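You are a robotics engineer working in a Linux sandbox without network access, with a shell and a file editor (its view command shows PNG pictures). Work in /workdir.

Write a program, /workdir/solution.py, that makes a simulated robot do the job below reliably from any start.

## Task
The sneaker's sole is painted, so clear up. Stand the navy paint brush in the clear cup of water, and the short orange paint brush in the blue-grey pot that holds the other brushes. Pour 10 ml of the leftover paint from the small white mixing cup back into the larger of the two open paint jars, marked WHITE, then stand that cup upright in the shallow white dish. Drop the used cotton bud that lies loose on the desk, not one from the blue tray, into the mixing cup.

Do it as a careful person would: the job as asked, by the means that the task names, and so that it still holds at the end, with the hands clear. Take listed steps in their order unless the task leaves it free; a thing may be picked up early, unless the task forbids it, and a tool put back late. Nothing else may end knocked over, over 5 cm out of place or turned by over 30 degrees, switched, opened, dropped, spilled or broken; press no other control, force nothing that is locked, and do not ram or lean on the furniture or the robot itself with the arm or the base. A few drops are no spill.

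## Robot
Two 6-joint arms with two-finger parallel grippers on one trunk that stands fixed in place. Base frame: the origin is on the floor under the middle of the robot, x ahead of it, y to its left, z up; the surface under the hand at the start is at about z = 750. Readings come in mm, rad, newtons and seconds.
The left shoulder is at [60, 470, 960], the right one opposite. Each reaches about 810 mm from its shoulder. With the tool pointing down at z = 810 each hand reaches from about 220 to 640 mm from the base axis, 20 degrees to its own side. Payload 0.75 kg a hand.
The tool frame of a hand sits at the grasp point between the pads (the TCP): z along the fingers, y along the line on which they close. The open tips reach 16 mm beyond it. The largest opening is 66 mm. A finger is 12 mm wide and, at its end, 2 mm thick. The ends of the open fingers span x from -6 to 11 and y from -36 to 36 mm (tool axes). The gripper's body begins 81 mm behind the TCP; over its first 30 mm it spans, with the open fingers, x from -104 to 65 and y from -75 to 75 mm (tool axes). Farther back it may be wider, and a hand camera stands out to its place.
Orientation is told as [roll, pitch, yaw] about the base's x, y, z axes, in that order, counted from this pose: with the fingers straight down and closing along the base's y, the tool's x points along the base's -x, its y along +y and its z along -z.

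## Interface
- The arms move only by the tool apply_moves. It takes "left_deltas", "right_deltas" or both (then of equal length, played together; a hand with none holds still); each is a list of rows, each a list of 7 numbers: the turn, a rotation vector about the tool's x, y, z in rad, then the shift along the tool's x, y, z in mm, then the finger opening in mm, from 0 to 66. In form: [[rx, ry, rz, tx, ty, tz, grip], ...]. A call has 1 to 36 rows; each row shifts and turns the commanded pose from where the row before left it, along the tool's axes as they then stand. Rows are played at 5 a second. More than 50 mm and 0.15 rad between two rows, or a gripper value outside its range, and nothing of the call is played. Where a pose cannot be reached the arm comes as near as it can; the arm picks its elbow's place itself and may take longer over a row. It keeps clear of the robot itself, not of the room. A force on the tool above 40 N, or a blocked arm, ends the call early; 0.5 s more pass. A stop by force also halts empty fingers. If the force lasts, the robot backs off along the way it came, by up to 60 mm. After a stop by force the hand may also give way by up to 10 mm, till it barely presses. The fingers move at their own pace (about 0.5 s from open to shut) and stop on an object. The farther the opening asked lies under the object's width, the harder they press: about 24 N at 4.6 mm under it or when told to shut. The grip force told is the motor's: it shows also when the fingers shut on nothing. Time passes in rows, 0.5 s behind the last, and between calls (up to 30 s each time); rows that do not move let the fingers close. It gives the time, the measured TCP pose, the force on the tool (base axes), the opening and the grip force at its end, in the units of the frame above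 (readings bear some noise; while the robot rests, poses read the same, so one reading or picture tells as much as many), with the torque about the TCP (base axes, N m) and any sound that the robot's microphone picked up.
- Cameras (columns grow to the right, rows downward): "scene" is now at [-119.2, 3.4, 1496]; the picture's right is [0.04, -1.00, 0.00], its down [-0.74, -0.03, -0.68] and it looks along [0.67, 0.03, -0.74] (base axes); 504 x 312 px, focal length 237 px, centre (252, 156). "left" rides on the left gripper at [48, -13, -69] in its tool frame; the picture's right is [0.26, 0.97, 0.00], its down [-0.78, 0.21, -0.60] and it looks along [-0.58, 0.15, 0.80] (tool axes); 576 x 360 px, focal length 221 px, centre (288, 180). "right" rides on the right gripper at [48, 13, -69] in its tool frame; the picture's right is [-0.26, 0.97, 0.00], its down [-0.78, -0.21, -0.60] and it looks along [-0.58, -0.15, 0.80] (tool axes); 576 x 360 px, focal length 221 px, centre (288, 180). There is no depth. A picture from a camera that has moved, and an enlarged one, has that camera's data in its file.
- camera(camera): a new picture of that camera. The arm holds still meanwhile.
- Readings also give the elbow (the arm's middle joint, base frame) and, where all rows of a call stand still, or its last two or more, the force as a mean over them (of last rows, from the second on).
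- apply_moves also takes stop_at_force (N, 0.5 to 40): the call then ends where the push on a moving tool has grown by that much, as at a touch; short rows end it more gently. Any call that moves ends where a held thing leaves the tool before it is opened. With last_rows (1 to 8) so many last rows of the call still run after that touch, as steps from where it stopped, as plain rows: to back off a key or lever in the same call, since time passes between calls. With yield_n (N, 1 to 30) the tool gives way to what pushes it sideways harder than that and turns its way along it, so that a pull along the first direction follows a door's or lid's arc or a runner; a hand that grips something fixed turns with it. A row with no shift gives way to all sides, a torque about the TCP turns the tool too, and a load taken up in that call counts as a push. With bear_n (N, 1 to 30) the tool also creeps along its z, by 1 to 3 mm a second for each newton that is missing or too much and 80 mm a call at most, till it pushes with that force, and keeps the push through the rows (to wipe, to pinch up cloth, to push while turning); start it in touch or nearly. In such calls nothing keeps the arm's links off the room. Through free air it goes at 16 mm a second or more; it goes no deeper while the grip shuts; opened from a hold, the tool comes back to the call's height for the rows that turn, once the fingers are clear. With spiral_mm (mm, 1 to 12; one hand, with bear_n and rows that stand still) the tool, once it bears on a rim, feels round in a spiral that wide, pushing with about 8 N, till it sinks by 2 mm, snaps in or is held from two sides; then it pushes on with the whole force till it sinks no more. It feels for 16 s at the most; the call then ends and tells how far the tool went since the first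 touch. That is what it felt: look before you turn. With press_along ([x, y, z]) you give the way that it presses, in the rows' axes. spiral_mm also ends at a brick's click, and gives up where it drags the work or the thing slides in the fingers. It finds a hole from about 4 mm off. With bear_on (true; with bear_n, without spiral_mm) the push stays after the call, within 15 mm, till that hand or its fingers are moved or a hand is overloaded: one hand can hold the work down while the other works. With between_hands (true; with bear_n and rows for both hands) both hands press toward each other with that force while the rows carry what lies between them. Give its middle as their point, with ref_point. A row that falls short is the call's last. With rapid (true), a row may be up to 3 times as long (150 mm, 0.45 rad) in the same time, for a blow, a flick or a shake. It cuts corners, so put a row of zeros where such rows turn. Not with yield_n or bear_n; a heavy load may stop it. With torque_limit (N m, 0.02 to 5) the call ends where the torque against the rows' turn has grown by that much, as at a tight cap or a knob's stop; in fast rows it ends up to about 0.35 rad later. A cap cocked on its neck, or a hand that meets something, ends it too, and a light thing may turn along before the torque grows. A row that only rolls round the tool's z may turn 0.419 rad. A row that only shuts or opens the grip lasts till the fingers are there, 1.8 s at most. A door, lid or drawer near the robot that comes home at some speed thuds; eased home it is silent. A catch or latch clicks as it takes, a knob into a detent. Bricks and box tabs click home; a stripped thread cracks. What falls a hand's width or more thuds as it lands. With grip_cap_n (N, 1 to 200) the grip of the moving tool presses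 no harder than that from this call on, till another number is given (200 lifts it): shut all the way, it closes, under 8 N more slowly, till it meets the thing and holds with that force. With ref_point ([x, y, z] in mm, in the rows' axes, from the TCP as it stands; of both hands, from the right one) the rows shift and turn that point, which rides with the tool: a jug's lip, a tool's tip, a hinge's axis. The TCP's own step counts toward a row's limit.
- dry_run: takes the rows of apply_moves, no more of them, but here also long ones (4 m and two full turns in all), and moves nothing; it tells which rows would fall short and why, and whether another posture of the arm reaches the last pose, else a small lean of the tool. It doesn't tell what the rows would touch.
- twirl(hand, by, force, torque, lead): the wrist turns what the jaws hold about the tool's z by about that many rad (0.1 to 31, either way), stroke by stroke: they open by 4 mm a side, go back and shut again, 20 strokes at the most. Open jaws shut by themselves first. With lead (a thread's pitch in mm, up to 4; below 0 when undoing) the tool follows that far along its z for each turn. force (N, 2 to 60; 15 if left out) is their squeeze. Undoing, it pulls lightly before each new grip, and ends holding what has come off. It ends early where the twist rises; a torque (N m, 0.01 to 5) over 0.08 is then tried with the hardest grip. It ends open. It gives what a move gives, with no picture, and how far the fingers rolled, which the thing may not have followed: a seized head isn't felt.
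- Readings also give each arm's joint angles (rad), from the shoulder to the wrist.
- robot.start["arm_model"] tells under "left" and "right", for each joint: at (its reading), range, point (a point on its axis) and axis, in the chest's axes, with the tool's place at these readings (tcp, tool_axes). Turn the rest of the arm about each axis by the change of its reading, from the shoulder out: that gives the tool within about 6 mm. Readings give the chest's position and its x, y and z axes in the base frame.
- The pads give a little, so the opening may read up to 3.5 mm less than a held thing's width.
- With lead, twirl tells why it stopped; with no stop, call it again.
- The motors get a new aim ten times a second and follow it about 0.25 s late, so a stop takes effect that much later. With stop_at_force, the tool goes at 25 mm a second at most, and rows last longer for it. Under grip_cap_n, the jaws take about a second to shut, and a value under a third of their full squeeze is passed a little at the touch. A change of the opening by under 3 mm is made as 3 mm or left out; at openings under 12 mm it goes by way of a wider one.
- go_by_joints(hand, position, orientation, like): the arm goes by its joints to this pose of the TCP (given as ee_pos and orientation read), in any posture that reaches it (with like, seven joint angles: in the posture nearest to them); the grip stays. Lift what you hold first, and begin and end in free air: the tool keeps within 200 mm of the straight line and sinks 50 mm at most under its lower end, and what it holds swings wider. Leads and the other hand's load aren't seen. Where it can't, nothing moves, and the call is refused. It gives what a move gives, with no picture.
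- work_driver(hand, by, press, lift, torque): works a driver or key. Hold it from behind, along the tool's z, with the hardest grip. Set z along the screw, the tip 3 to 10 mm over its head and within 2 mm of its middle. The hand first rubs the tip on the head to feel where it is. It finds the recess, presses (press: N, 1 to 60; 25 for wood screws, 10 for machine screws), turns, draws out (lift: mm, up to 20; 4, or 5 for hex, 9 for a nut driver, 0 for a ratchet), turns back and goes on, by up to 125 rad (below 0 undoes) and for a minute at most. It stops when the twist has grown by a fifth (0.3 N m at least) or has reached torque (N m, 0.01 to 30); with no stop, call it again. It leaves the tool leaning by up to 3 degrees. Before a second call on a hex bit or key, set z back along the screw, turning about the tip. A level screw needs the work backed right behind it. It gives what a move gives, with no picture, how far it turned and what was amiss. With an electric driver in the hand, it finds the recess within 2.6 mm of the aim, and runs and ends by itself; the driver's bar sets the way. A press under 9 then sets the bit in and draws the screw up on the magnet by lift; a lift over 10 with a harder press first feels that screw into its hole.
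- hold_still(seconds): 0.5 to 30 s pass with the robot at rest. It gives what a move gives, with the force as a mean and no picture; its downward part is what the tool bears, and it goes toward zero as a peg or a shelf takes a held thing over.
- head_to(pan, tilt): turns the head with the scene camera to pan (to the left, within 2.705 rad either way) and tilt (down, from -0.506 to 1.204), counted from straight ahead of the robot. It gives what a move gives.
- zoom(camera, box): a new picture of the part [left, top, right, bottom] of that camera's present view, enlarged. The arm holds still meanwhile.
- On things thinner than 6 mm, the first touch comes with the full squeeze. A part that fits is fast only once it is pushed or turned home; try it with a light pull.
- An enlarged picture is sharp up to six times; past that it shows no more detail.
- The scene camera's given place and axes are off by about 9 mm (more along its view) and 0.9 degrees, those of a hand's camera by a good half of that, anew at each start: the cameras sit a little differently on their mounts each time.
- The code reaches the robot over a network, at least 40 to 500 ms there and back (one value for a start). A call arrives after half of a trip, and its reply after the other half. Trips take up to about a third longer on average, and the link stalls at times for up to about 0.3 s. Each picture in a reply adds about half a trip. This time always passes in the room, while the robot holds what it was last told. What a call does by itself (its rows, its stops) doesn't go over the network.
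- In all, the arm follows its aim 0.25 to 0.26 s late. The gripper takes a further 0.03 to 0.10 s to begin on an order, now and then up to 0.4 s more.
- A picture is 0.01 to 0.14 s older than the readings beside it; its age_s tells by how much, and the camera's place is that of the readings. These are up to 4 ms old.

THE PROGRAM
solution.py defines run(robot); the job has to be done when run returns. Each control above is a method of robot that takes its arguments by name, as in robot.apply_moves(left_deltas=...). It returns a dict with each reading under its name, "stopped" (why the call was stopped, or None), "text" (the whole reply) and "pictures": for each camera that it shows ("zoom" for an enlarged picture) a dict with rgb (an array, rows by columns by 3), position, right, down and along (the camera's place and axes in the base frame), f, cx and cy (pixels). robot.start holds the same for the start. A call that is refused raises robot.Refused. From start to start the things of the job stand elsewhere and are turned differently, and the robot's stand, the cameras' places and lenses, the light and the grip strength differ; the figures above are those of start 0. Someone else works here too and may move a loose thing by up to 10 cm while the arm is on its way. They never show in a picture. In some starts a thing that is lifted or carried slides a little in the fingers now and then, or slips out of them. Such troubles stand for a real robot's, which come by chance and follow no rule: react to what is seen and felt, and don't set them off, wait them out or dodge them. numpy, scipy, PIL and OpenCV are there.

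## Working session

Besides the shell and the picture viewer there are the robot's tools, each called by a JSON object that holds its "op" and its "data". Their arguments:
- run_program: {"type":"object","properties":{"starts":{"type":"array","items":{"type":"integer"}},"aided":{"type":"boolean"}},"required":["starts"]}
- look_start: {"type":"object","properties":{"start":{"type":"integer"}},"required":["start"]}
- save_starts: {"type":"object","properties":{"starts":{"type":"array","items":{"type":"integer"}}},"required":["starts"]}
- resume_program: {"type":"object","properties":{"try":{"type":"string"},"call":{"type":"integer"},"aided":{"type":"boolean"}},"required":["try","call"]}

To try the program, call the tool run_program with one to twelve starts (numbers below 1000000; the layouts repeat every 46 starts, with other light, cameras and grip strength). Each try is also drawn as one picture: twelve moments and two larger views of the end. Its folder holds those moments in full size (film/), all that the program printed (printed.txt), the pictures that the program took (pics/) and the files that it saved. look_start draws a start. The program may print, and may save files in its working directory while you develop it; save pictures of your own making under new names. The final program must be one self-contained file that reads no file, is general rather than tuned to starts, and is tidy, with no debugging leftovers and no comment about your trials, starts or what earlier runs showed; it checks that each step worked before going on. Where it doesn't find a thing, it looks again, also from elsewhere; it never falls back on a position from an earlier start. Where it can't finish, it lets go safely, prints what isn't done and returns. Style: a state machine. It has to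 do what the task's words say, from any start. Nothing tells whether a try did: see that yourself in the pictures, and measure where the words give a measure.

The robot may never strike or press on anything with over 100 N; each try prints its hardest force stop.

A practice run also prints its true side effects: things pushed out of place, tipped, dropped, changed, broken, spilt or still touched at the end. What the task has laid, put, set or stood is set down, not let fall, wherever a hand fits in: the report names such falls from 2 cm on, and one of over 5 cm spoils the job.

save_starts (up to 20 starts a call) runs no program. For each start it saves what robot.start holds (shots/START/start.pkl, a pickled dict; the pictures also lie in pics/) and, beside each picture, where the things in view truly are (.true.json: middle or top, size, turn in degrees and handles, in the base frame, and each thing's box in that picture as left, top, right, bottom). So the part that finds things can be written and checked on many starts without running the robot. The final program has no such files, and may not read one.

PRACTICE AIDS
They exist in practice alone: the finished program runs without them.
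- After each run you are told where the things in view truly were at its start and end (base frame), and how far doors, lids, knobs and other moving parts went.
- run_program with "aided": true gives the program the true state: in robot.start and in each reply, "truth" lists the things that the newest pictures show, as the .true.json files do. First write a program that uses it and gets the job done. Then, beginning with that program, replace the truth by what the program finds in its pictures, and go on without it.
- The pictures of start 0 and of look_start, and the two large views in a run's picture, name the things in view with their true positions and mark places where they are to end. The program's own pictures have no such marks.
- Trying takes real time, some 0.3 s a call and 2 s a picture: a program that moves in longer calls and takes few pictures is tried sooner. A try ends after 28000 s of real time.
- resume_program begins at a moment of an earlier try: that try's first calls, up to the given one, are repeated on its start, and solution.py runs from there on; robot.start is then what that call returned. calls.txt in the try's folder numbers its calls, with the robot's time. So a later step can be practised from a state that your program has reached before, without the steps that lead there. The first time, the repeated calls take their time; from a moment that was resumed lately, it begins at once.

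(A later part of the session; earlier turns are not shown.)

View /workdir/tmp/a.png

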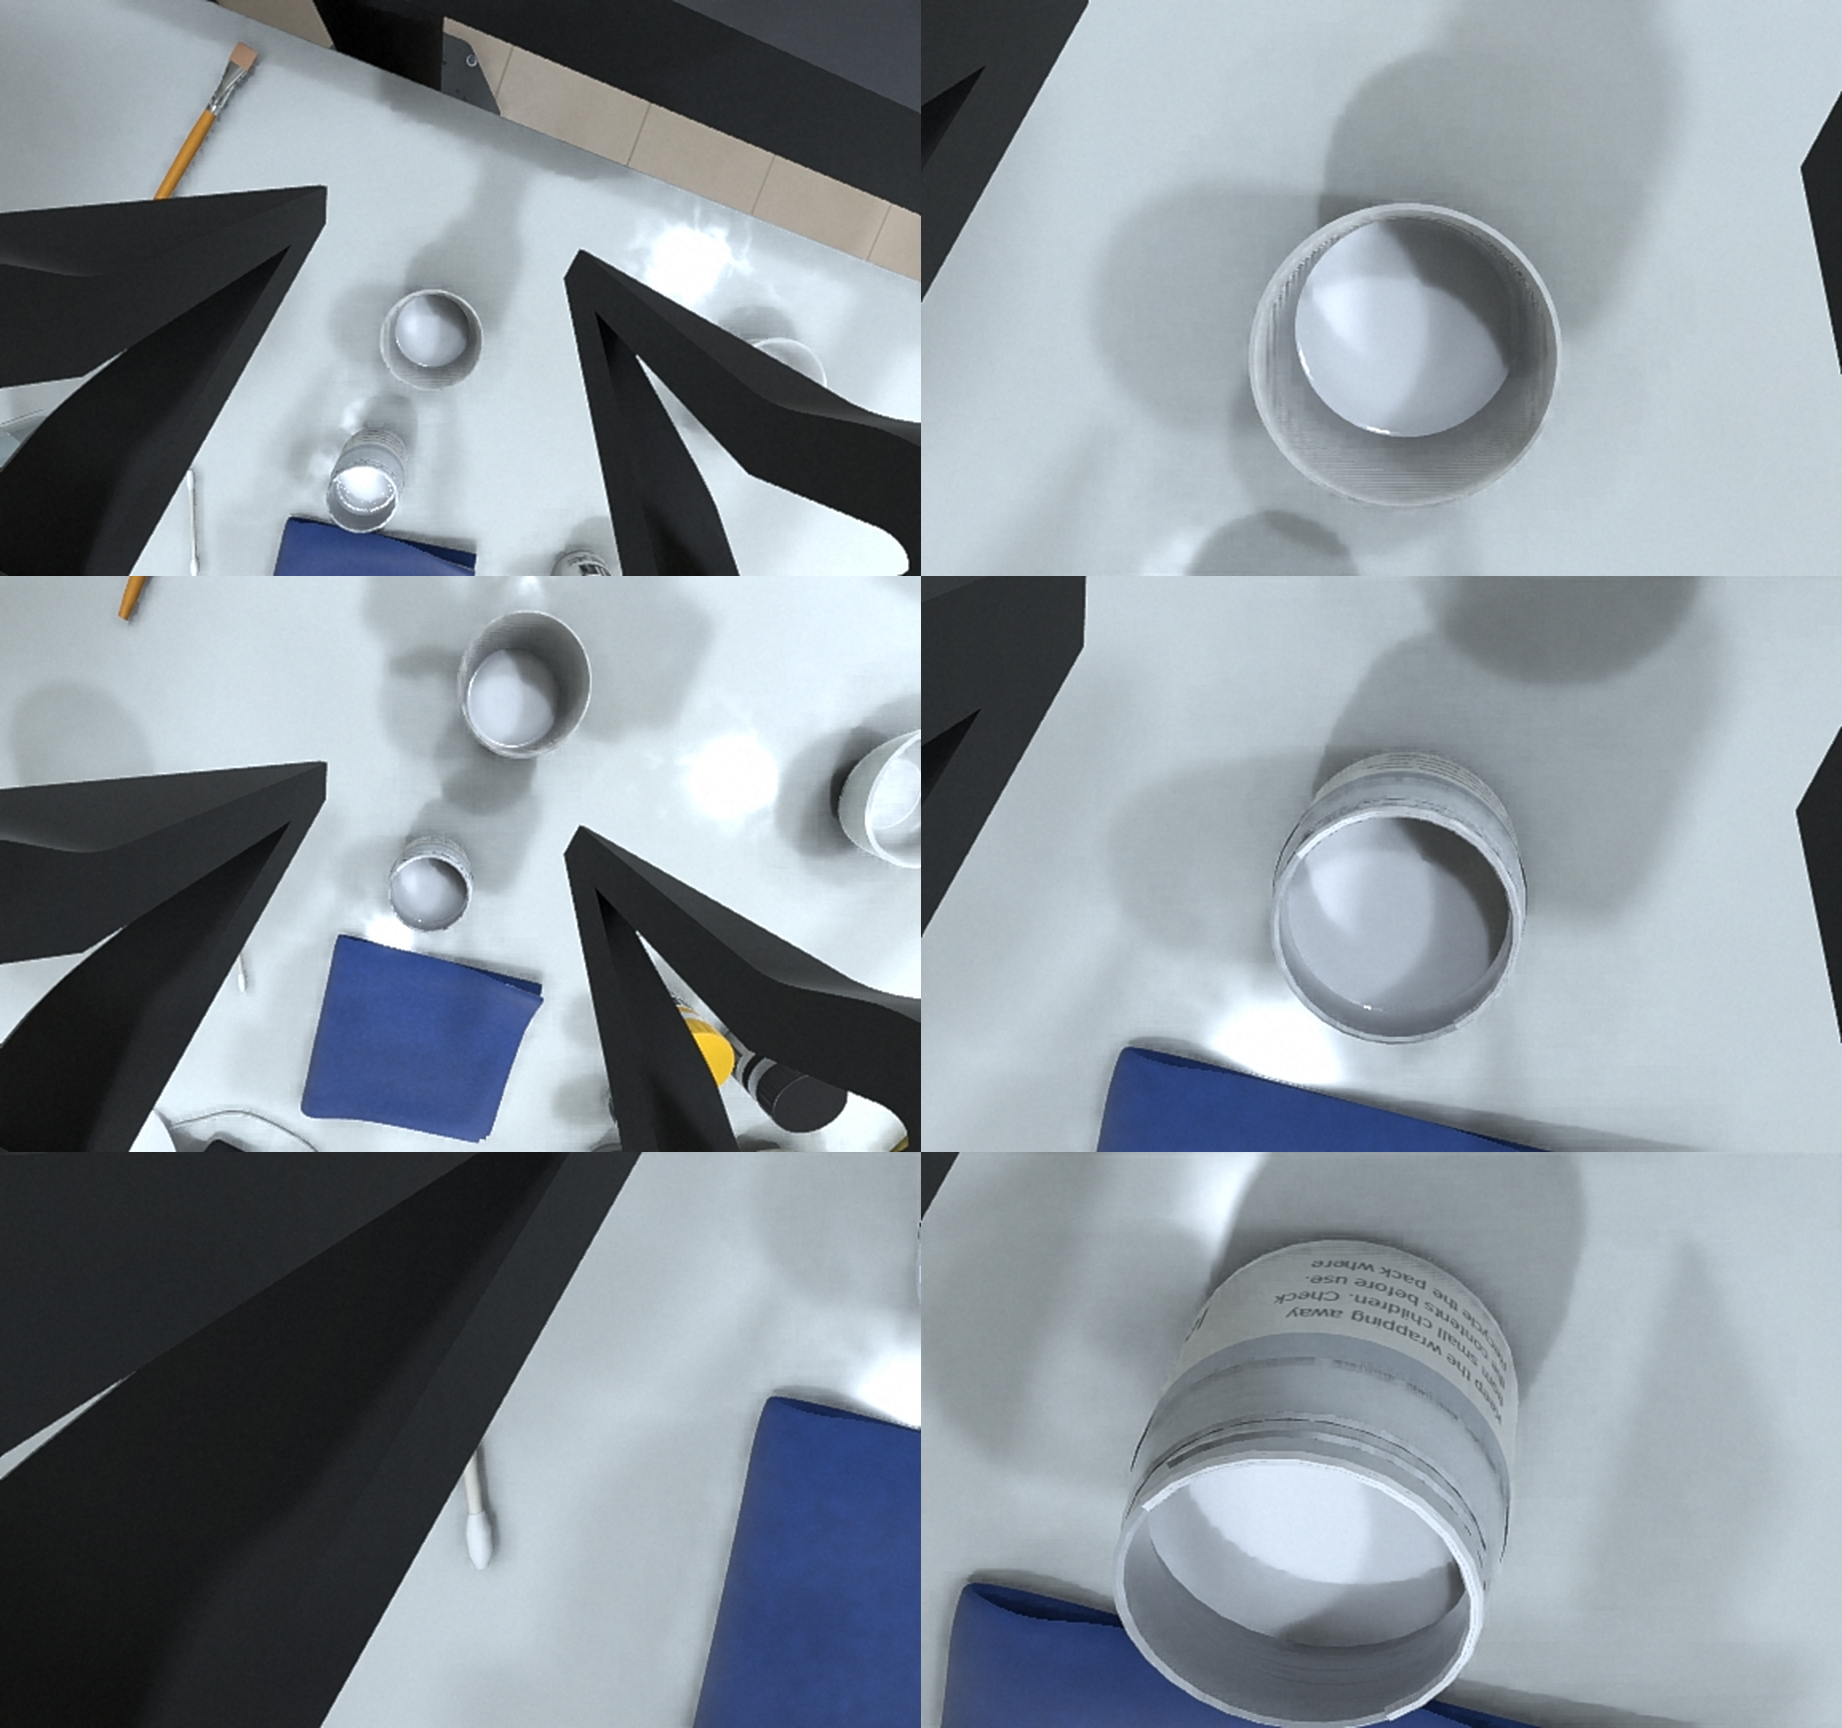

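View /workdir/tmp/b.png

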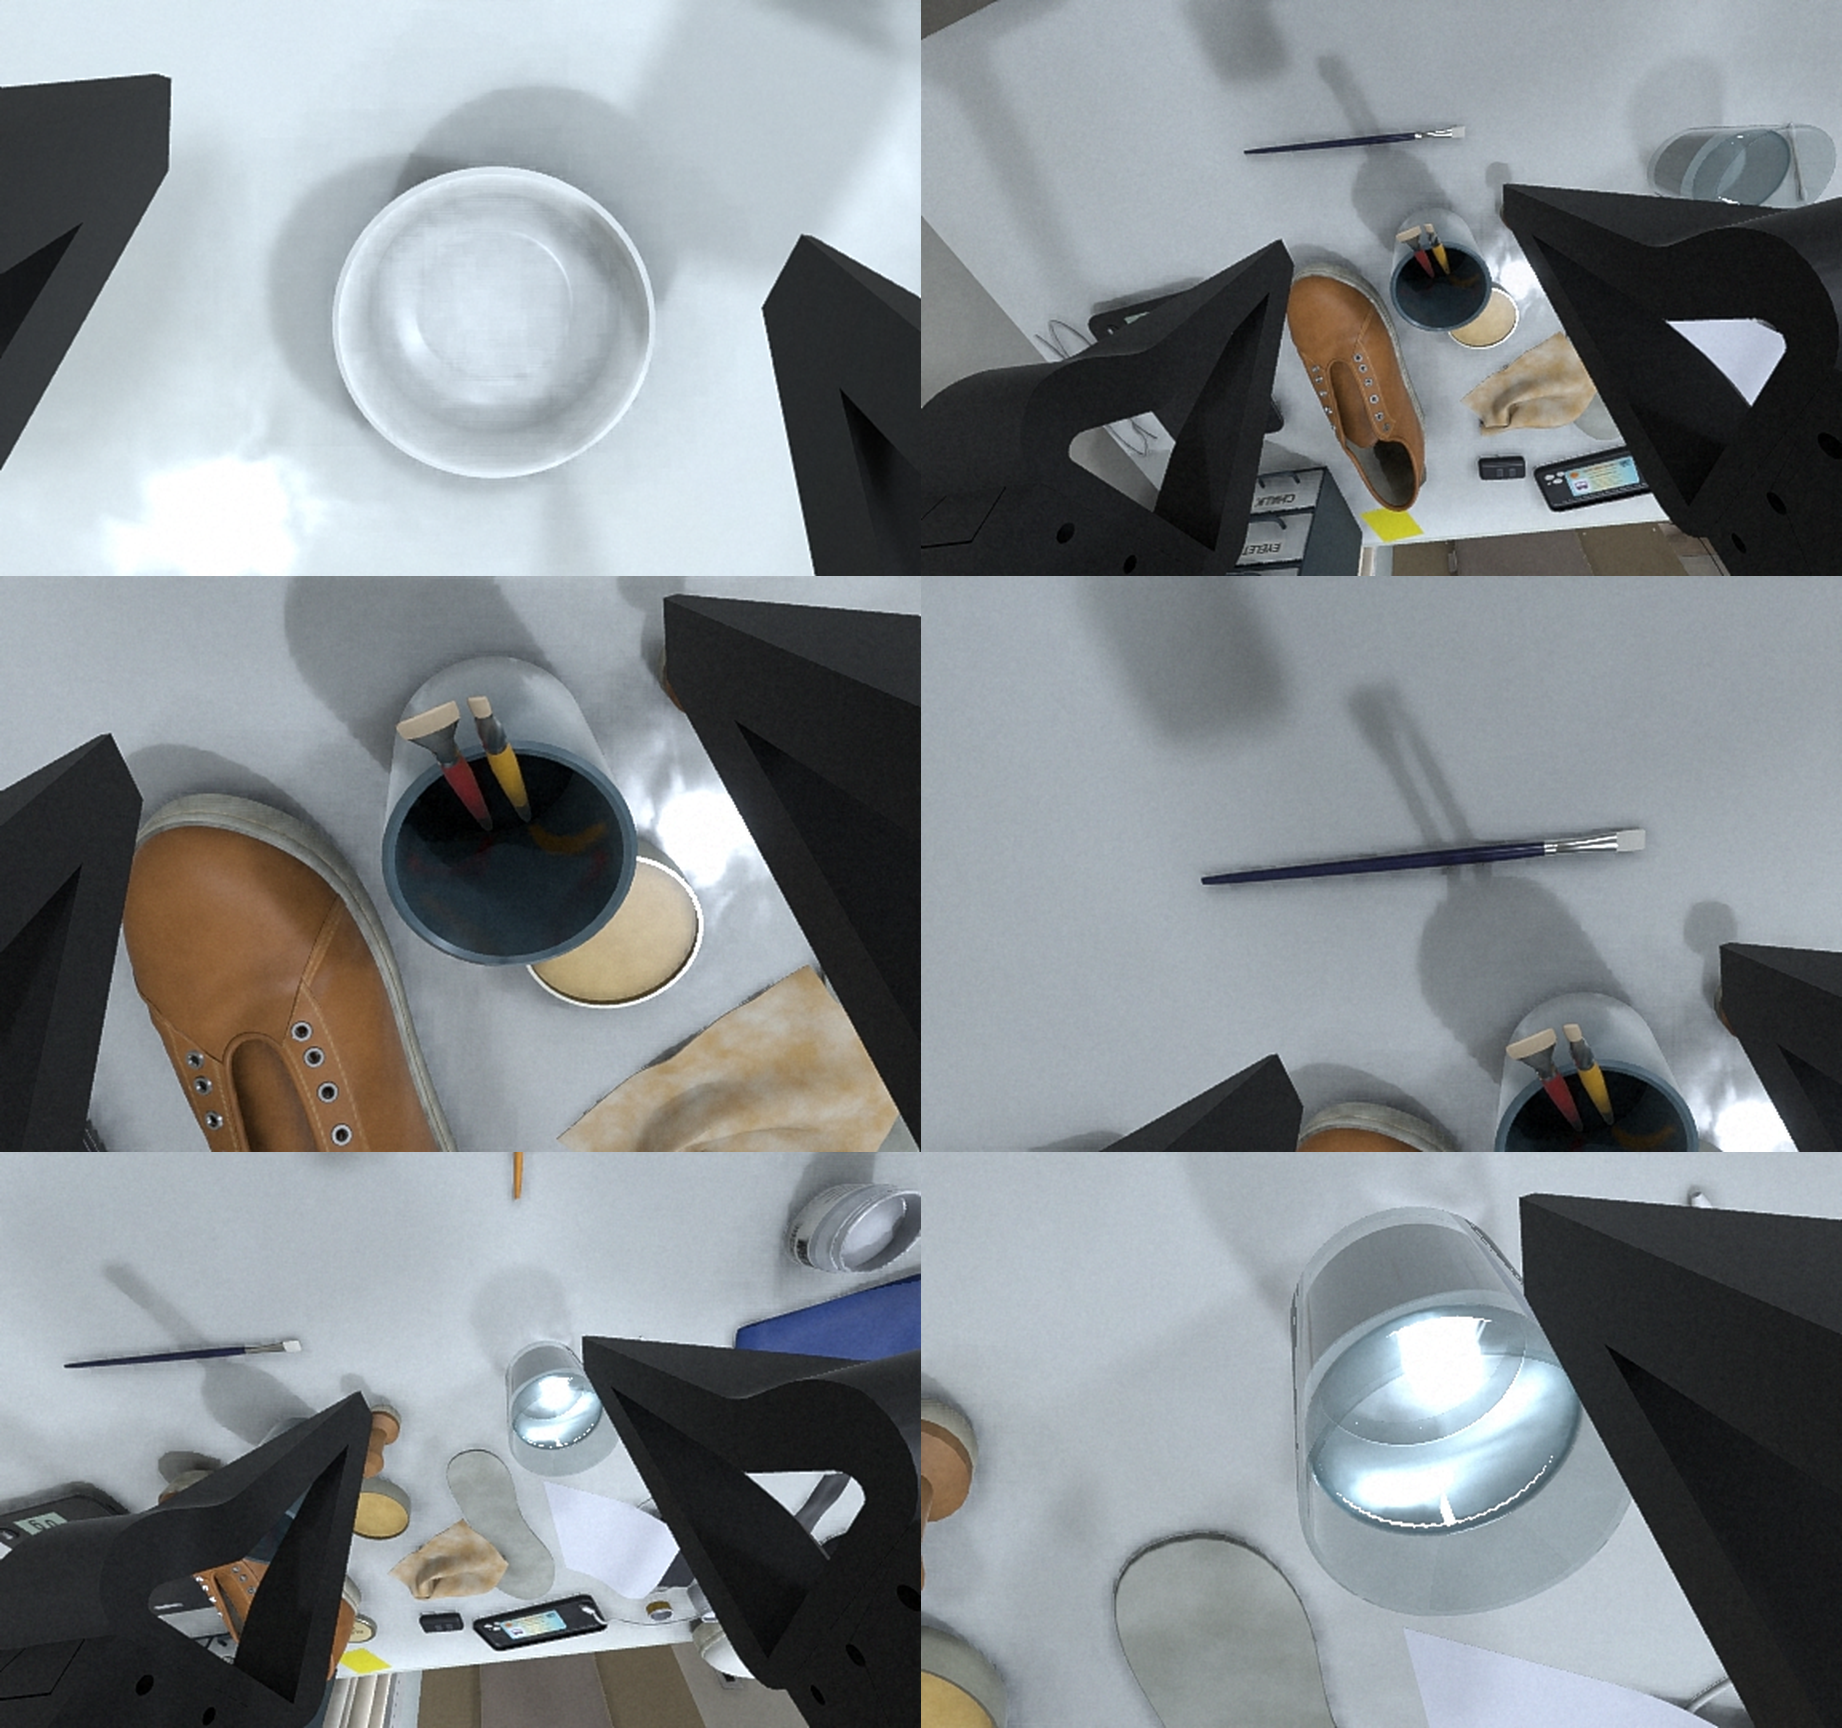

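View /workdir/tmp/c.png

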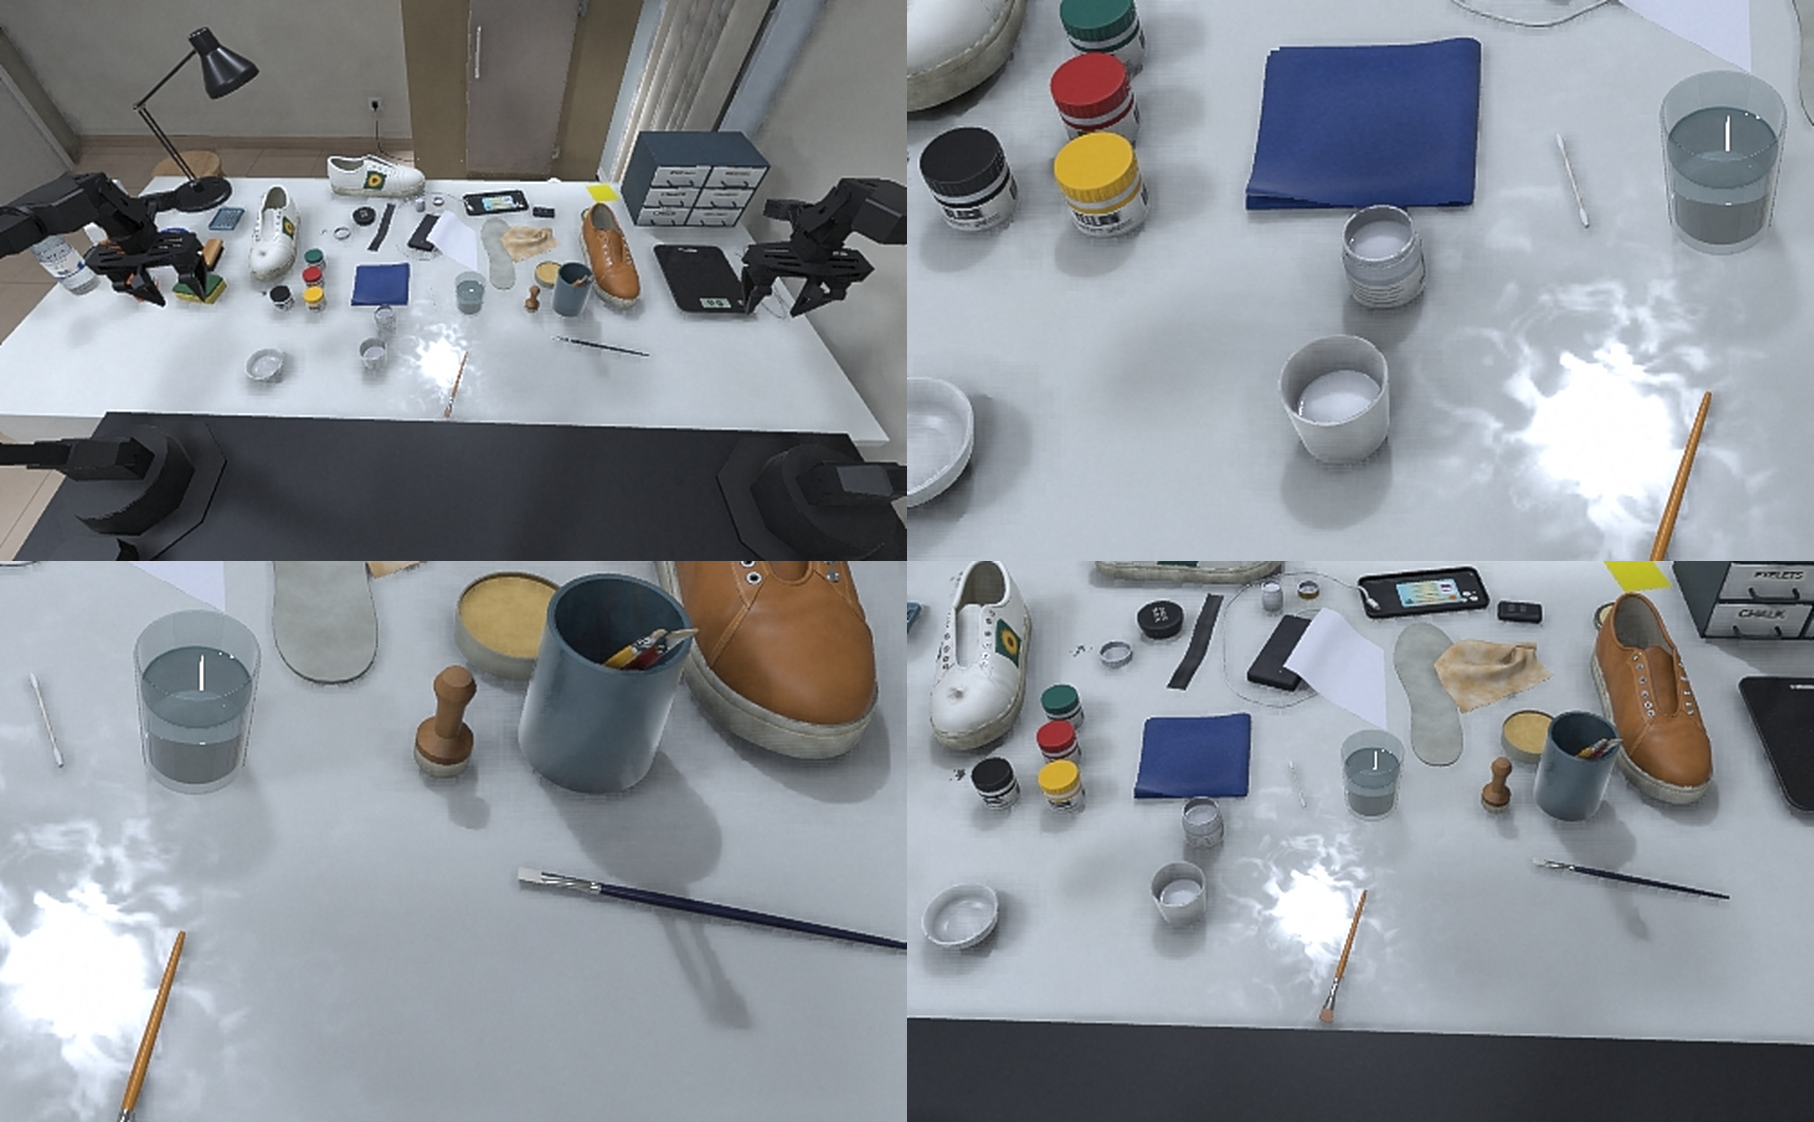

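```bash
cd /workdir; cat > dev/vz.py <<'E'
import numpy as np, cv2, pickle
def load(run): return pickle.load(open(f'/workdir/runs/{run}/log.pkl','rb'))
def pics(log):
    out=[]; last=None
    for i,(n,k,o) in enumerate(log):
        if 'left_ee_pos' in o: last=o
        for c,p in o.get('pictures',{}).items():
            p=dict(p); p['cam']=k.get('camera',c); p['i']=i; p['state']=last; p['truth']=o.get('truth'); p['tag']=o.get('tag'); p['kind']=c; out.append(p)
    return out
def proj(p,P):
    d=np.asarray(P,float)-p['position']; z=d@p['along']
    return np.stack([p['cx']+p['f']*(d@p['right'])/z,p['cy']+p['f']*(d@p['down'])/z],-1),z
def circ(c,r,n=90):
    a=np.linspace(0,2*np.pi,n); return np.array(c,float)+r*np.stack([np.cos(a),np.sin(a),0*a],1)
def draw(img,uv,col,s=1,closed=False):
    cv2.polylines(img,[np.round(((uv)*s-0.5)*16).astype(np.int32)],closed,col,1,cv2.LINE_AA,4)
def overlay(p,truth,s=1.6):
    img=cv2.resize(p['rgb'],None,fx=s,fy=s,interpolation=cv2.INTER_CUBIC)
    for t in truth:
        if 'size' not in t: continue
        c=np.array(t['centre'])
        if t['size'][0]<1.2*t['size'][1]:
            P=circ([c[0],c[1],t['foot_top_z'][1]],t['size'][0]/2)
        else:
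            a=np.radians(t['yaw']); e=np.radians(t['tilt']); d=np.array([np.cos(a)*np.cos(e),np.sin(a)*np.cos(e),np.sin(e)])*t['size'][0]/2
            P=np.array([c-d,c+d])
        uv,z=proj(p,P)
        if z.min()>10: draw(img,uv,(255,0,0),s)
    return img
def mont(ims,cols,out):
    h=max(i.shape[0] for i in ims); w=max(i.shape[1] for i in ims); rows=(len(ims)+cols-1)//cols
    M=np.zeros((h*rows,w*cols,3),np.uint8)
    for k,i in enumerate(ims):
        if i.ndim==2: i=np.dstack([i]*3)
        M[(k//cols)*h:(k//cols)*h+i.shape[0],(k%cols)*w:(k%cols)*w+i.shape[1]]=i
    cv2.imwrite(out,M[...,::-1])
E
cat > tmp/t.py <<'E'
import sys; sys.path.insert(0,'dev')
from vz import *
L=load('003_start0'); P=pics(L)
T=L[0][2]['truth']
mont([overlay(p,T,1.1) for p in P if p['kind']!='zoom' or p['cam']=='scene'],3,'tmp/a.png')
E
python3 tmp/t.py
```

```text
(no output)
```

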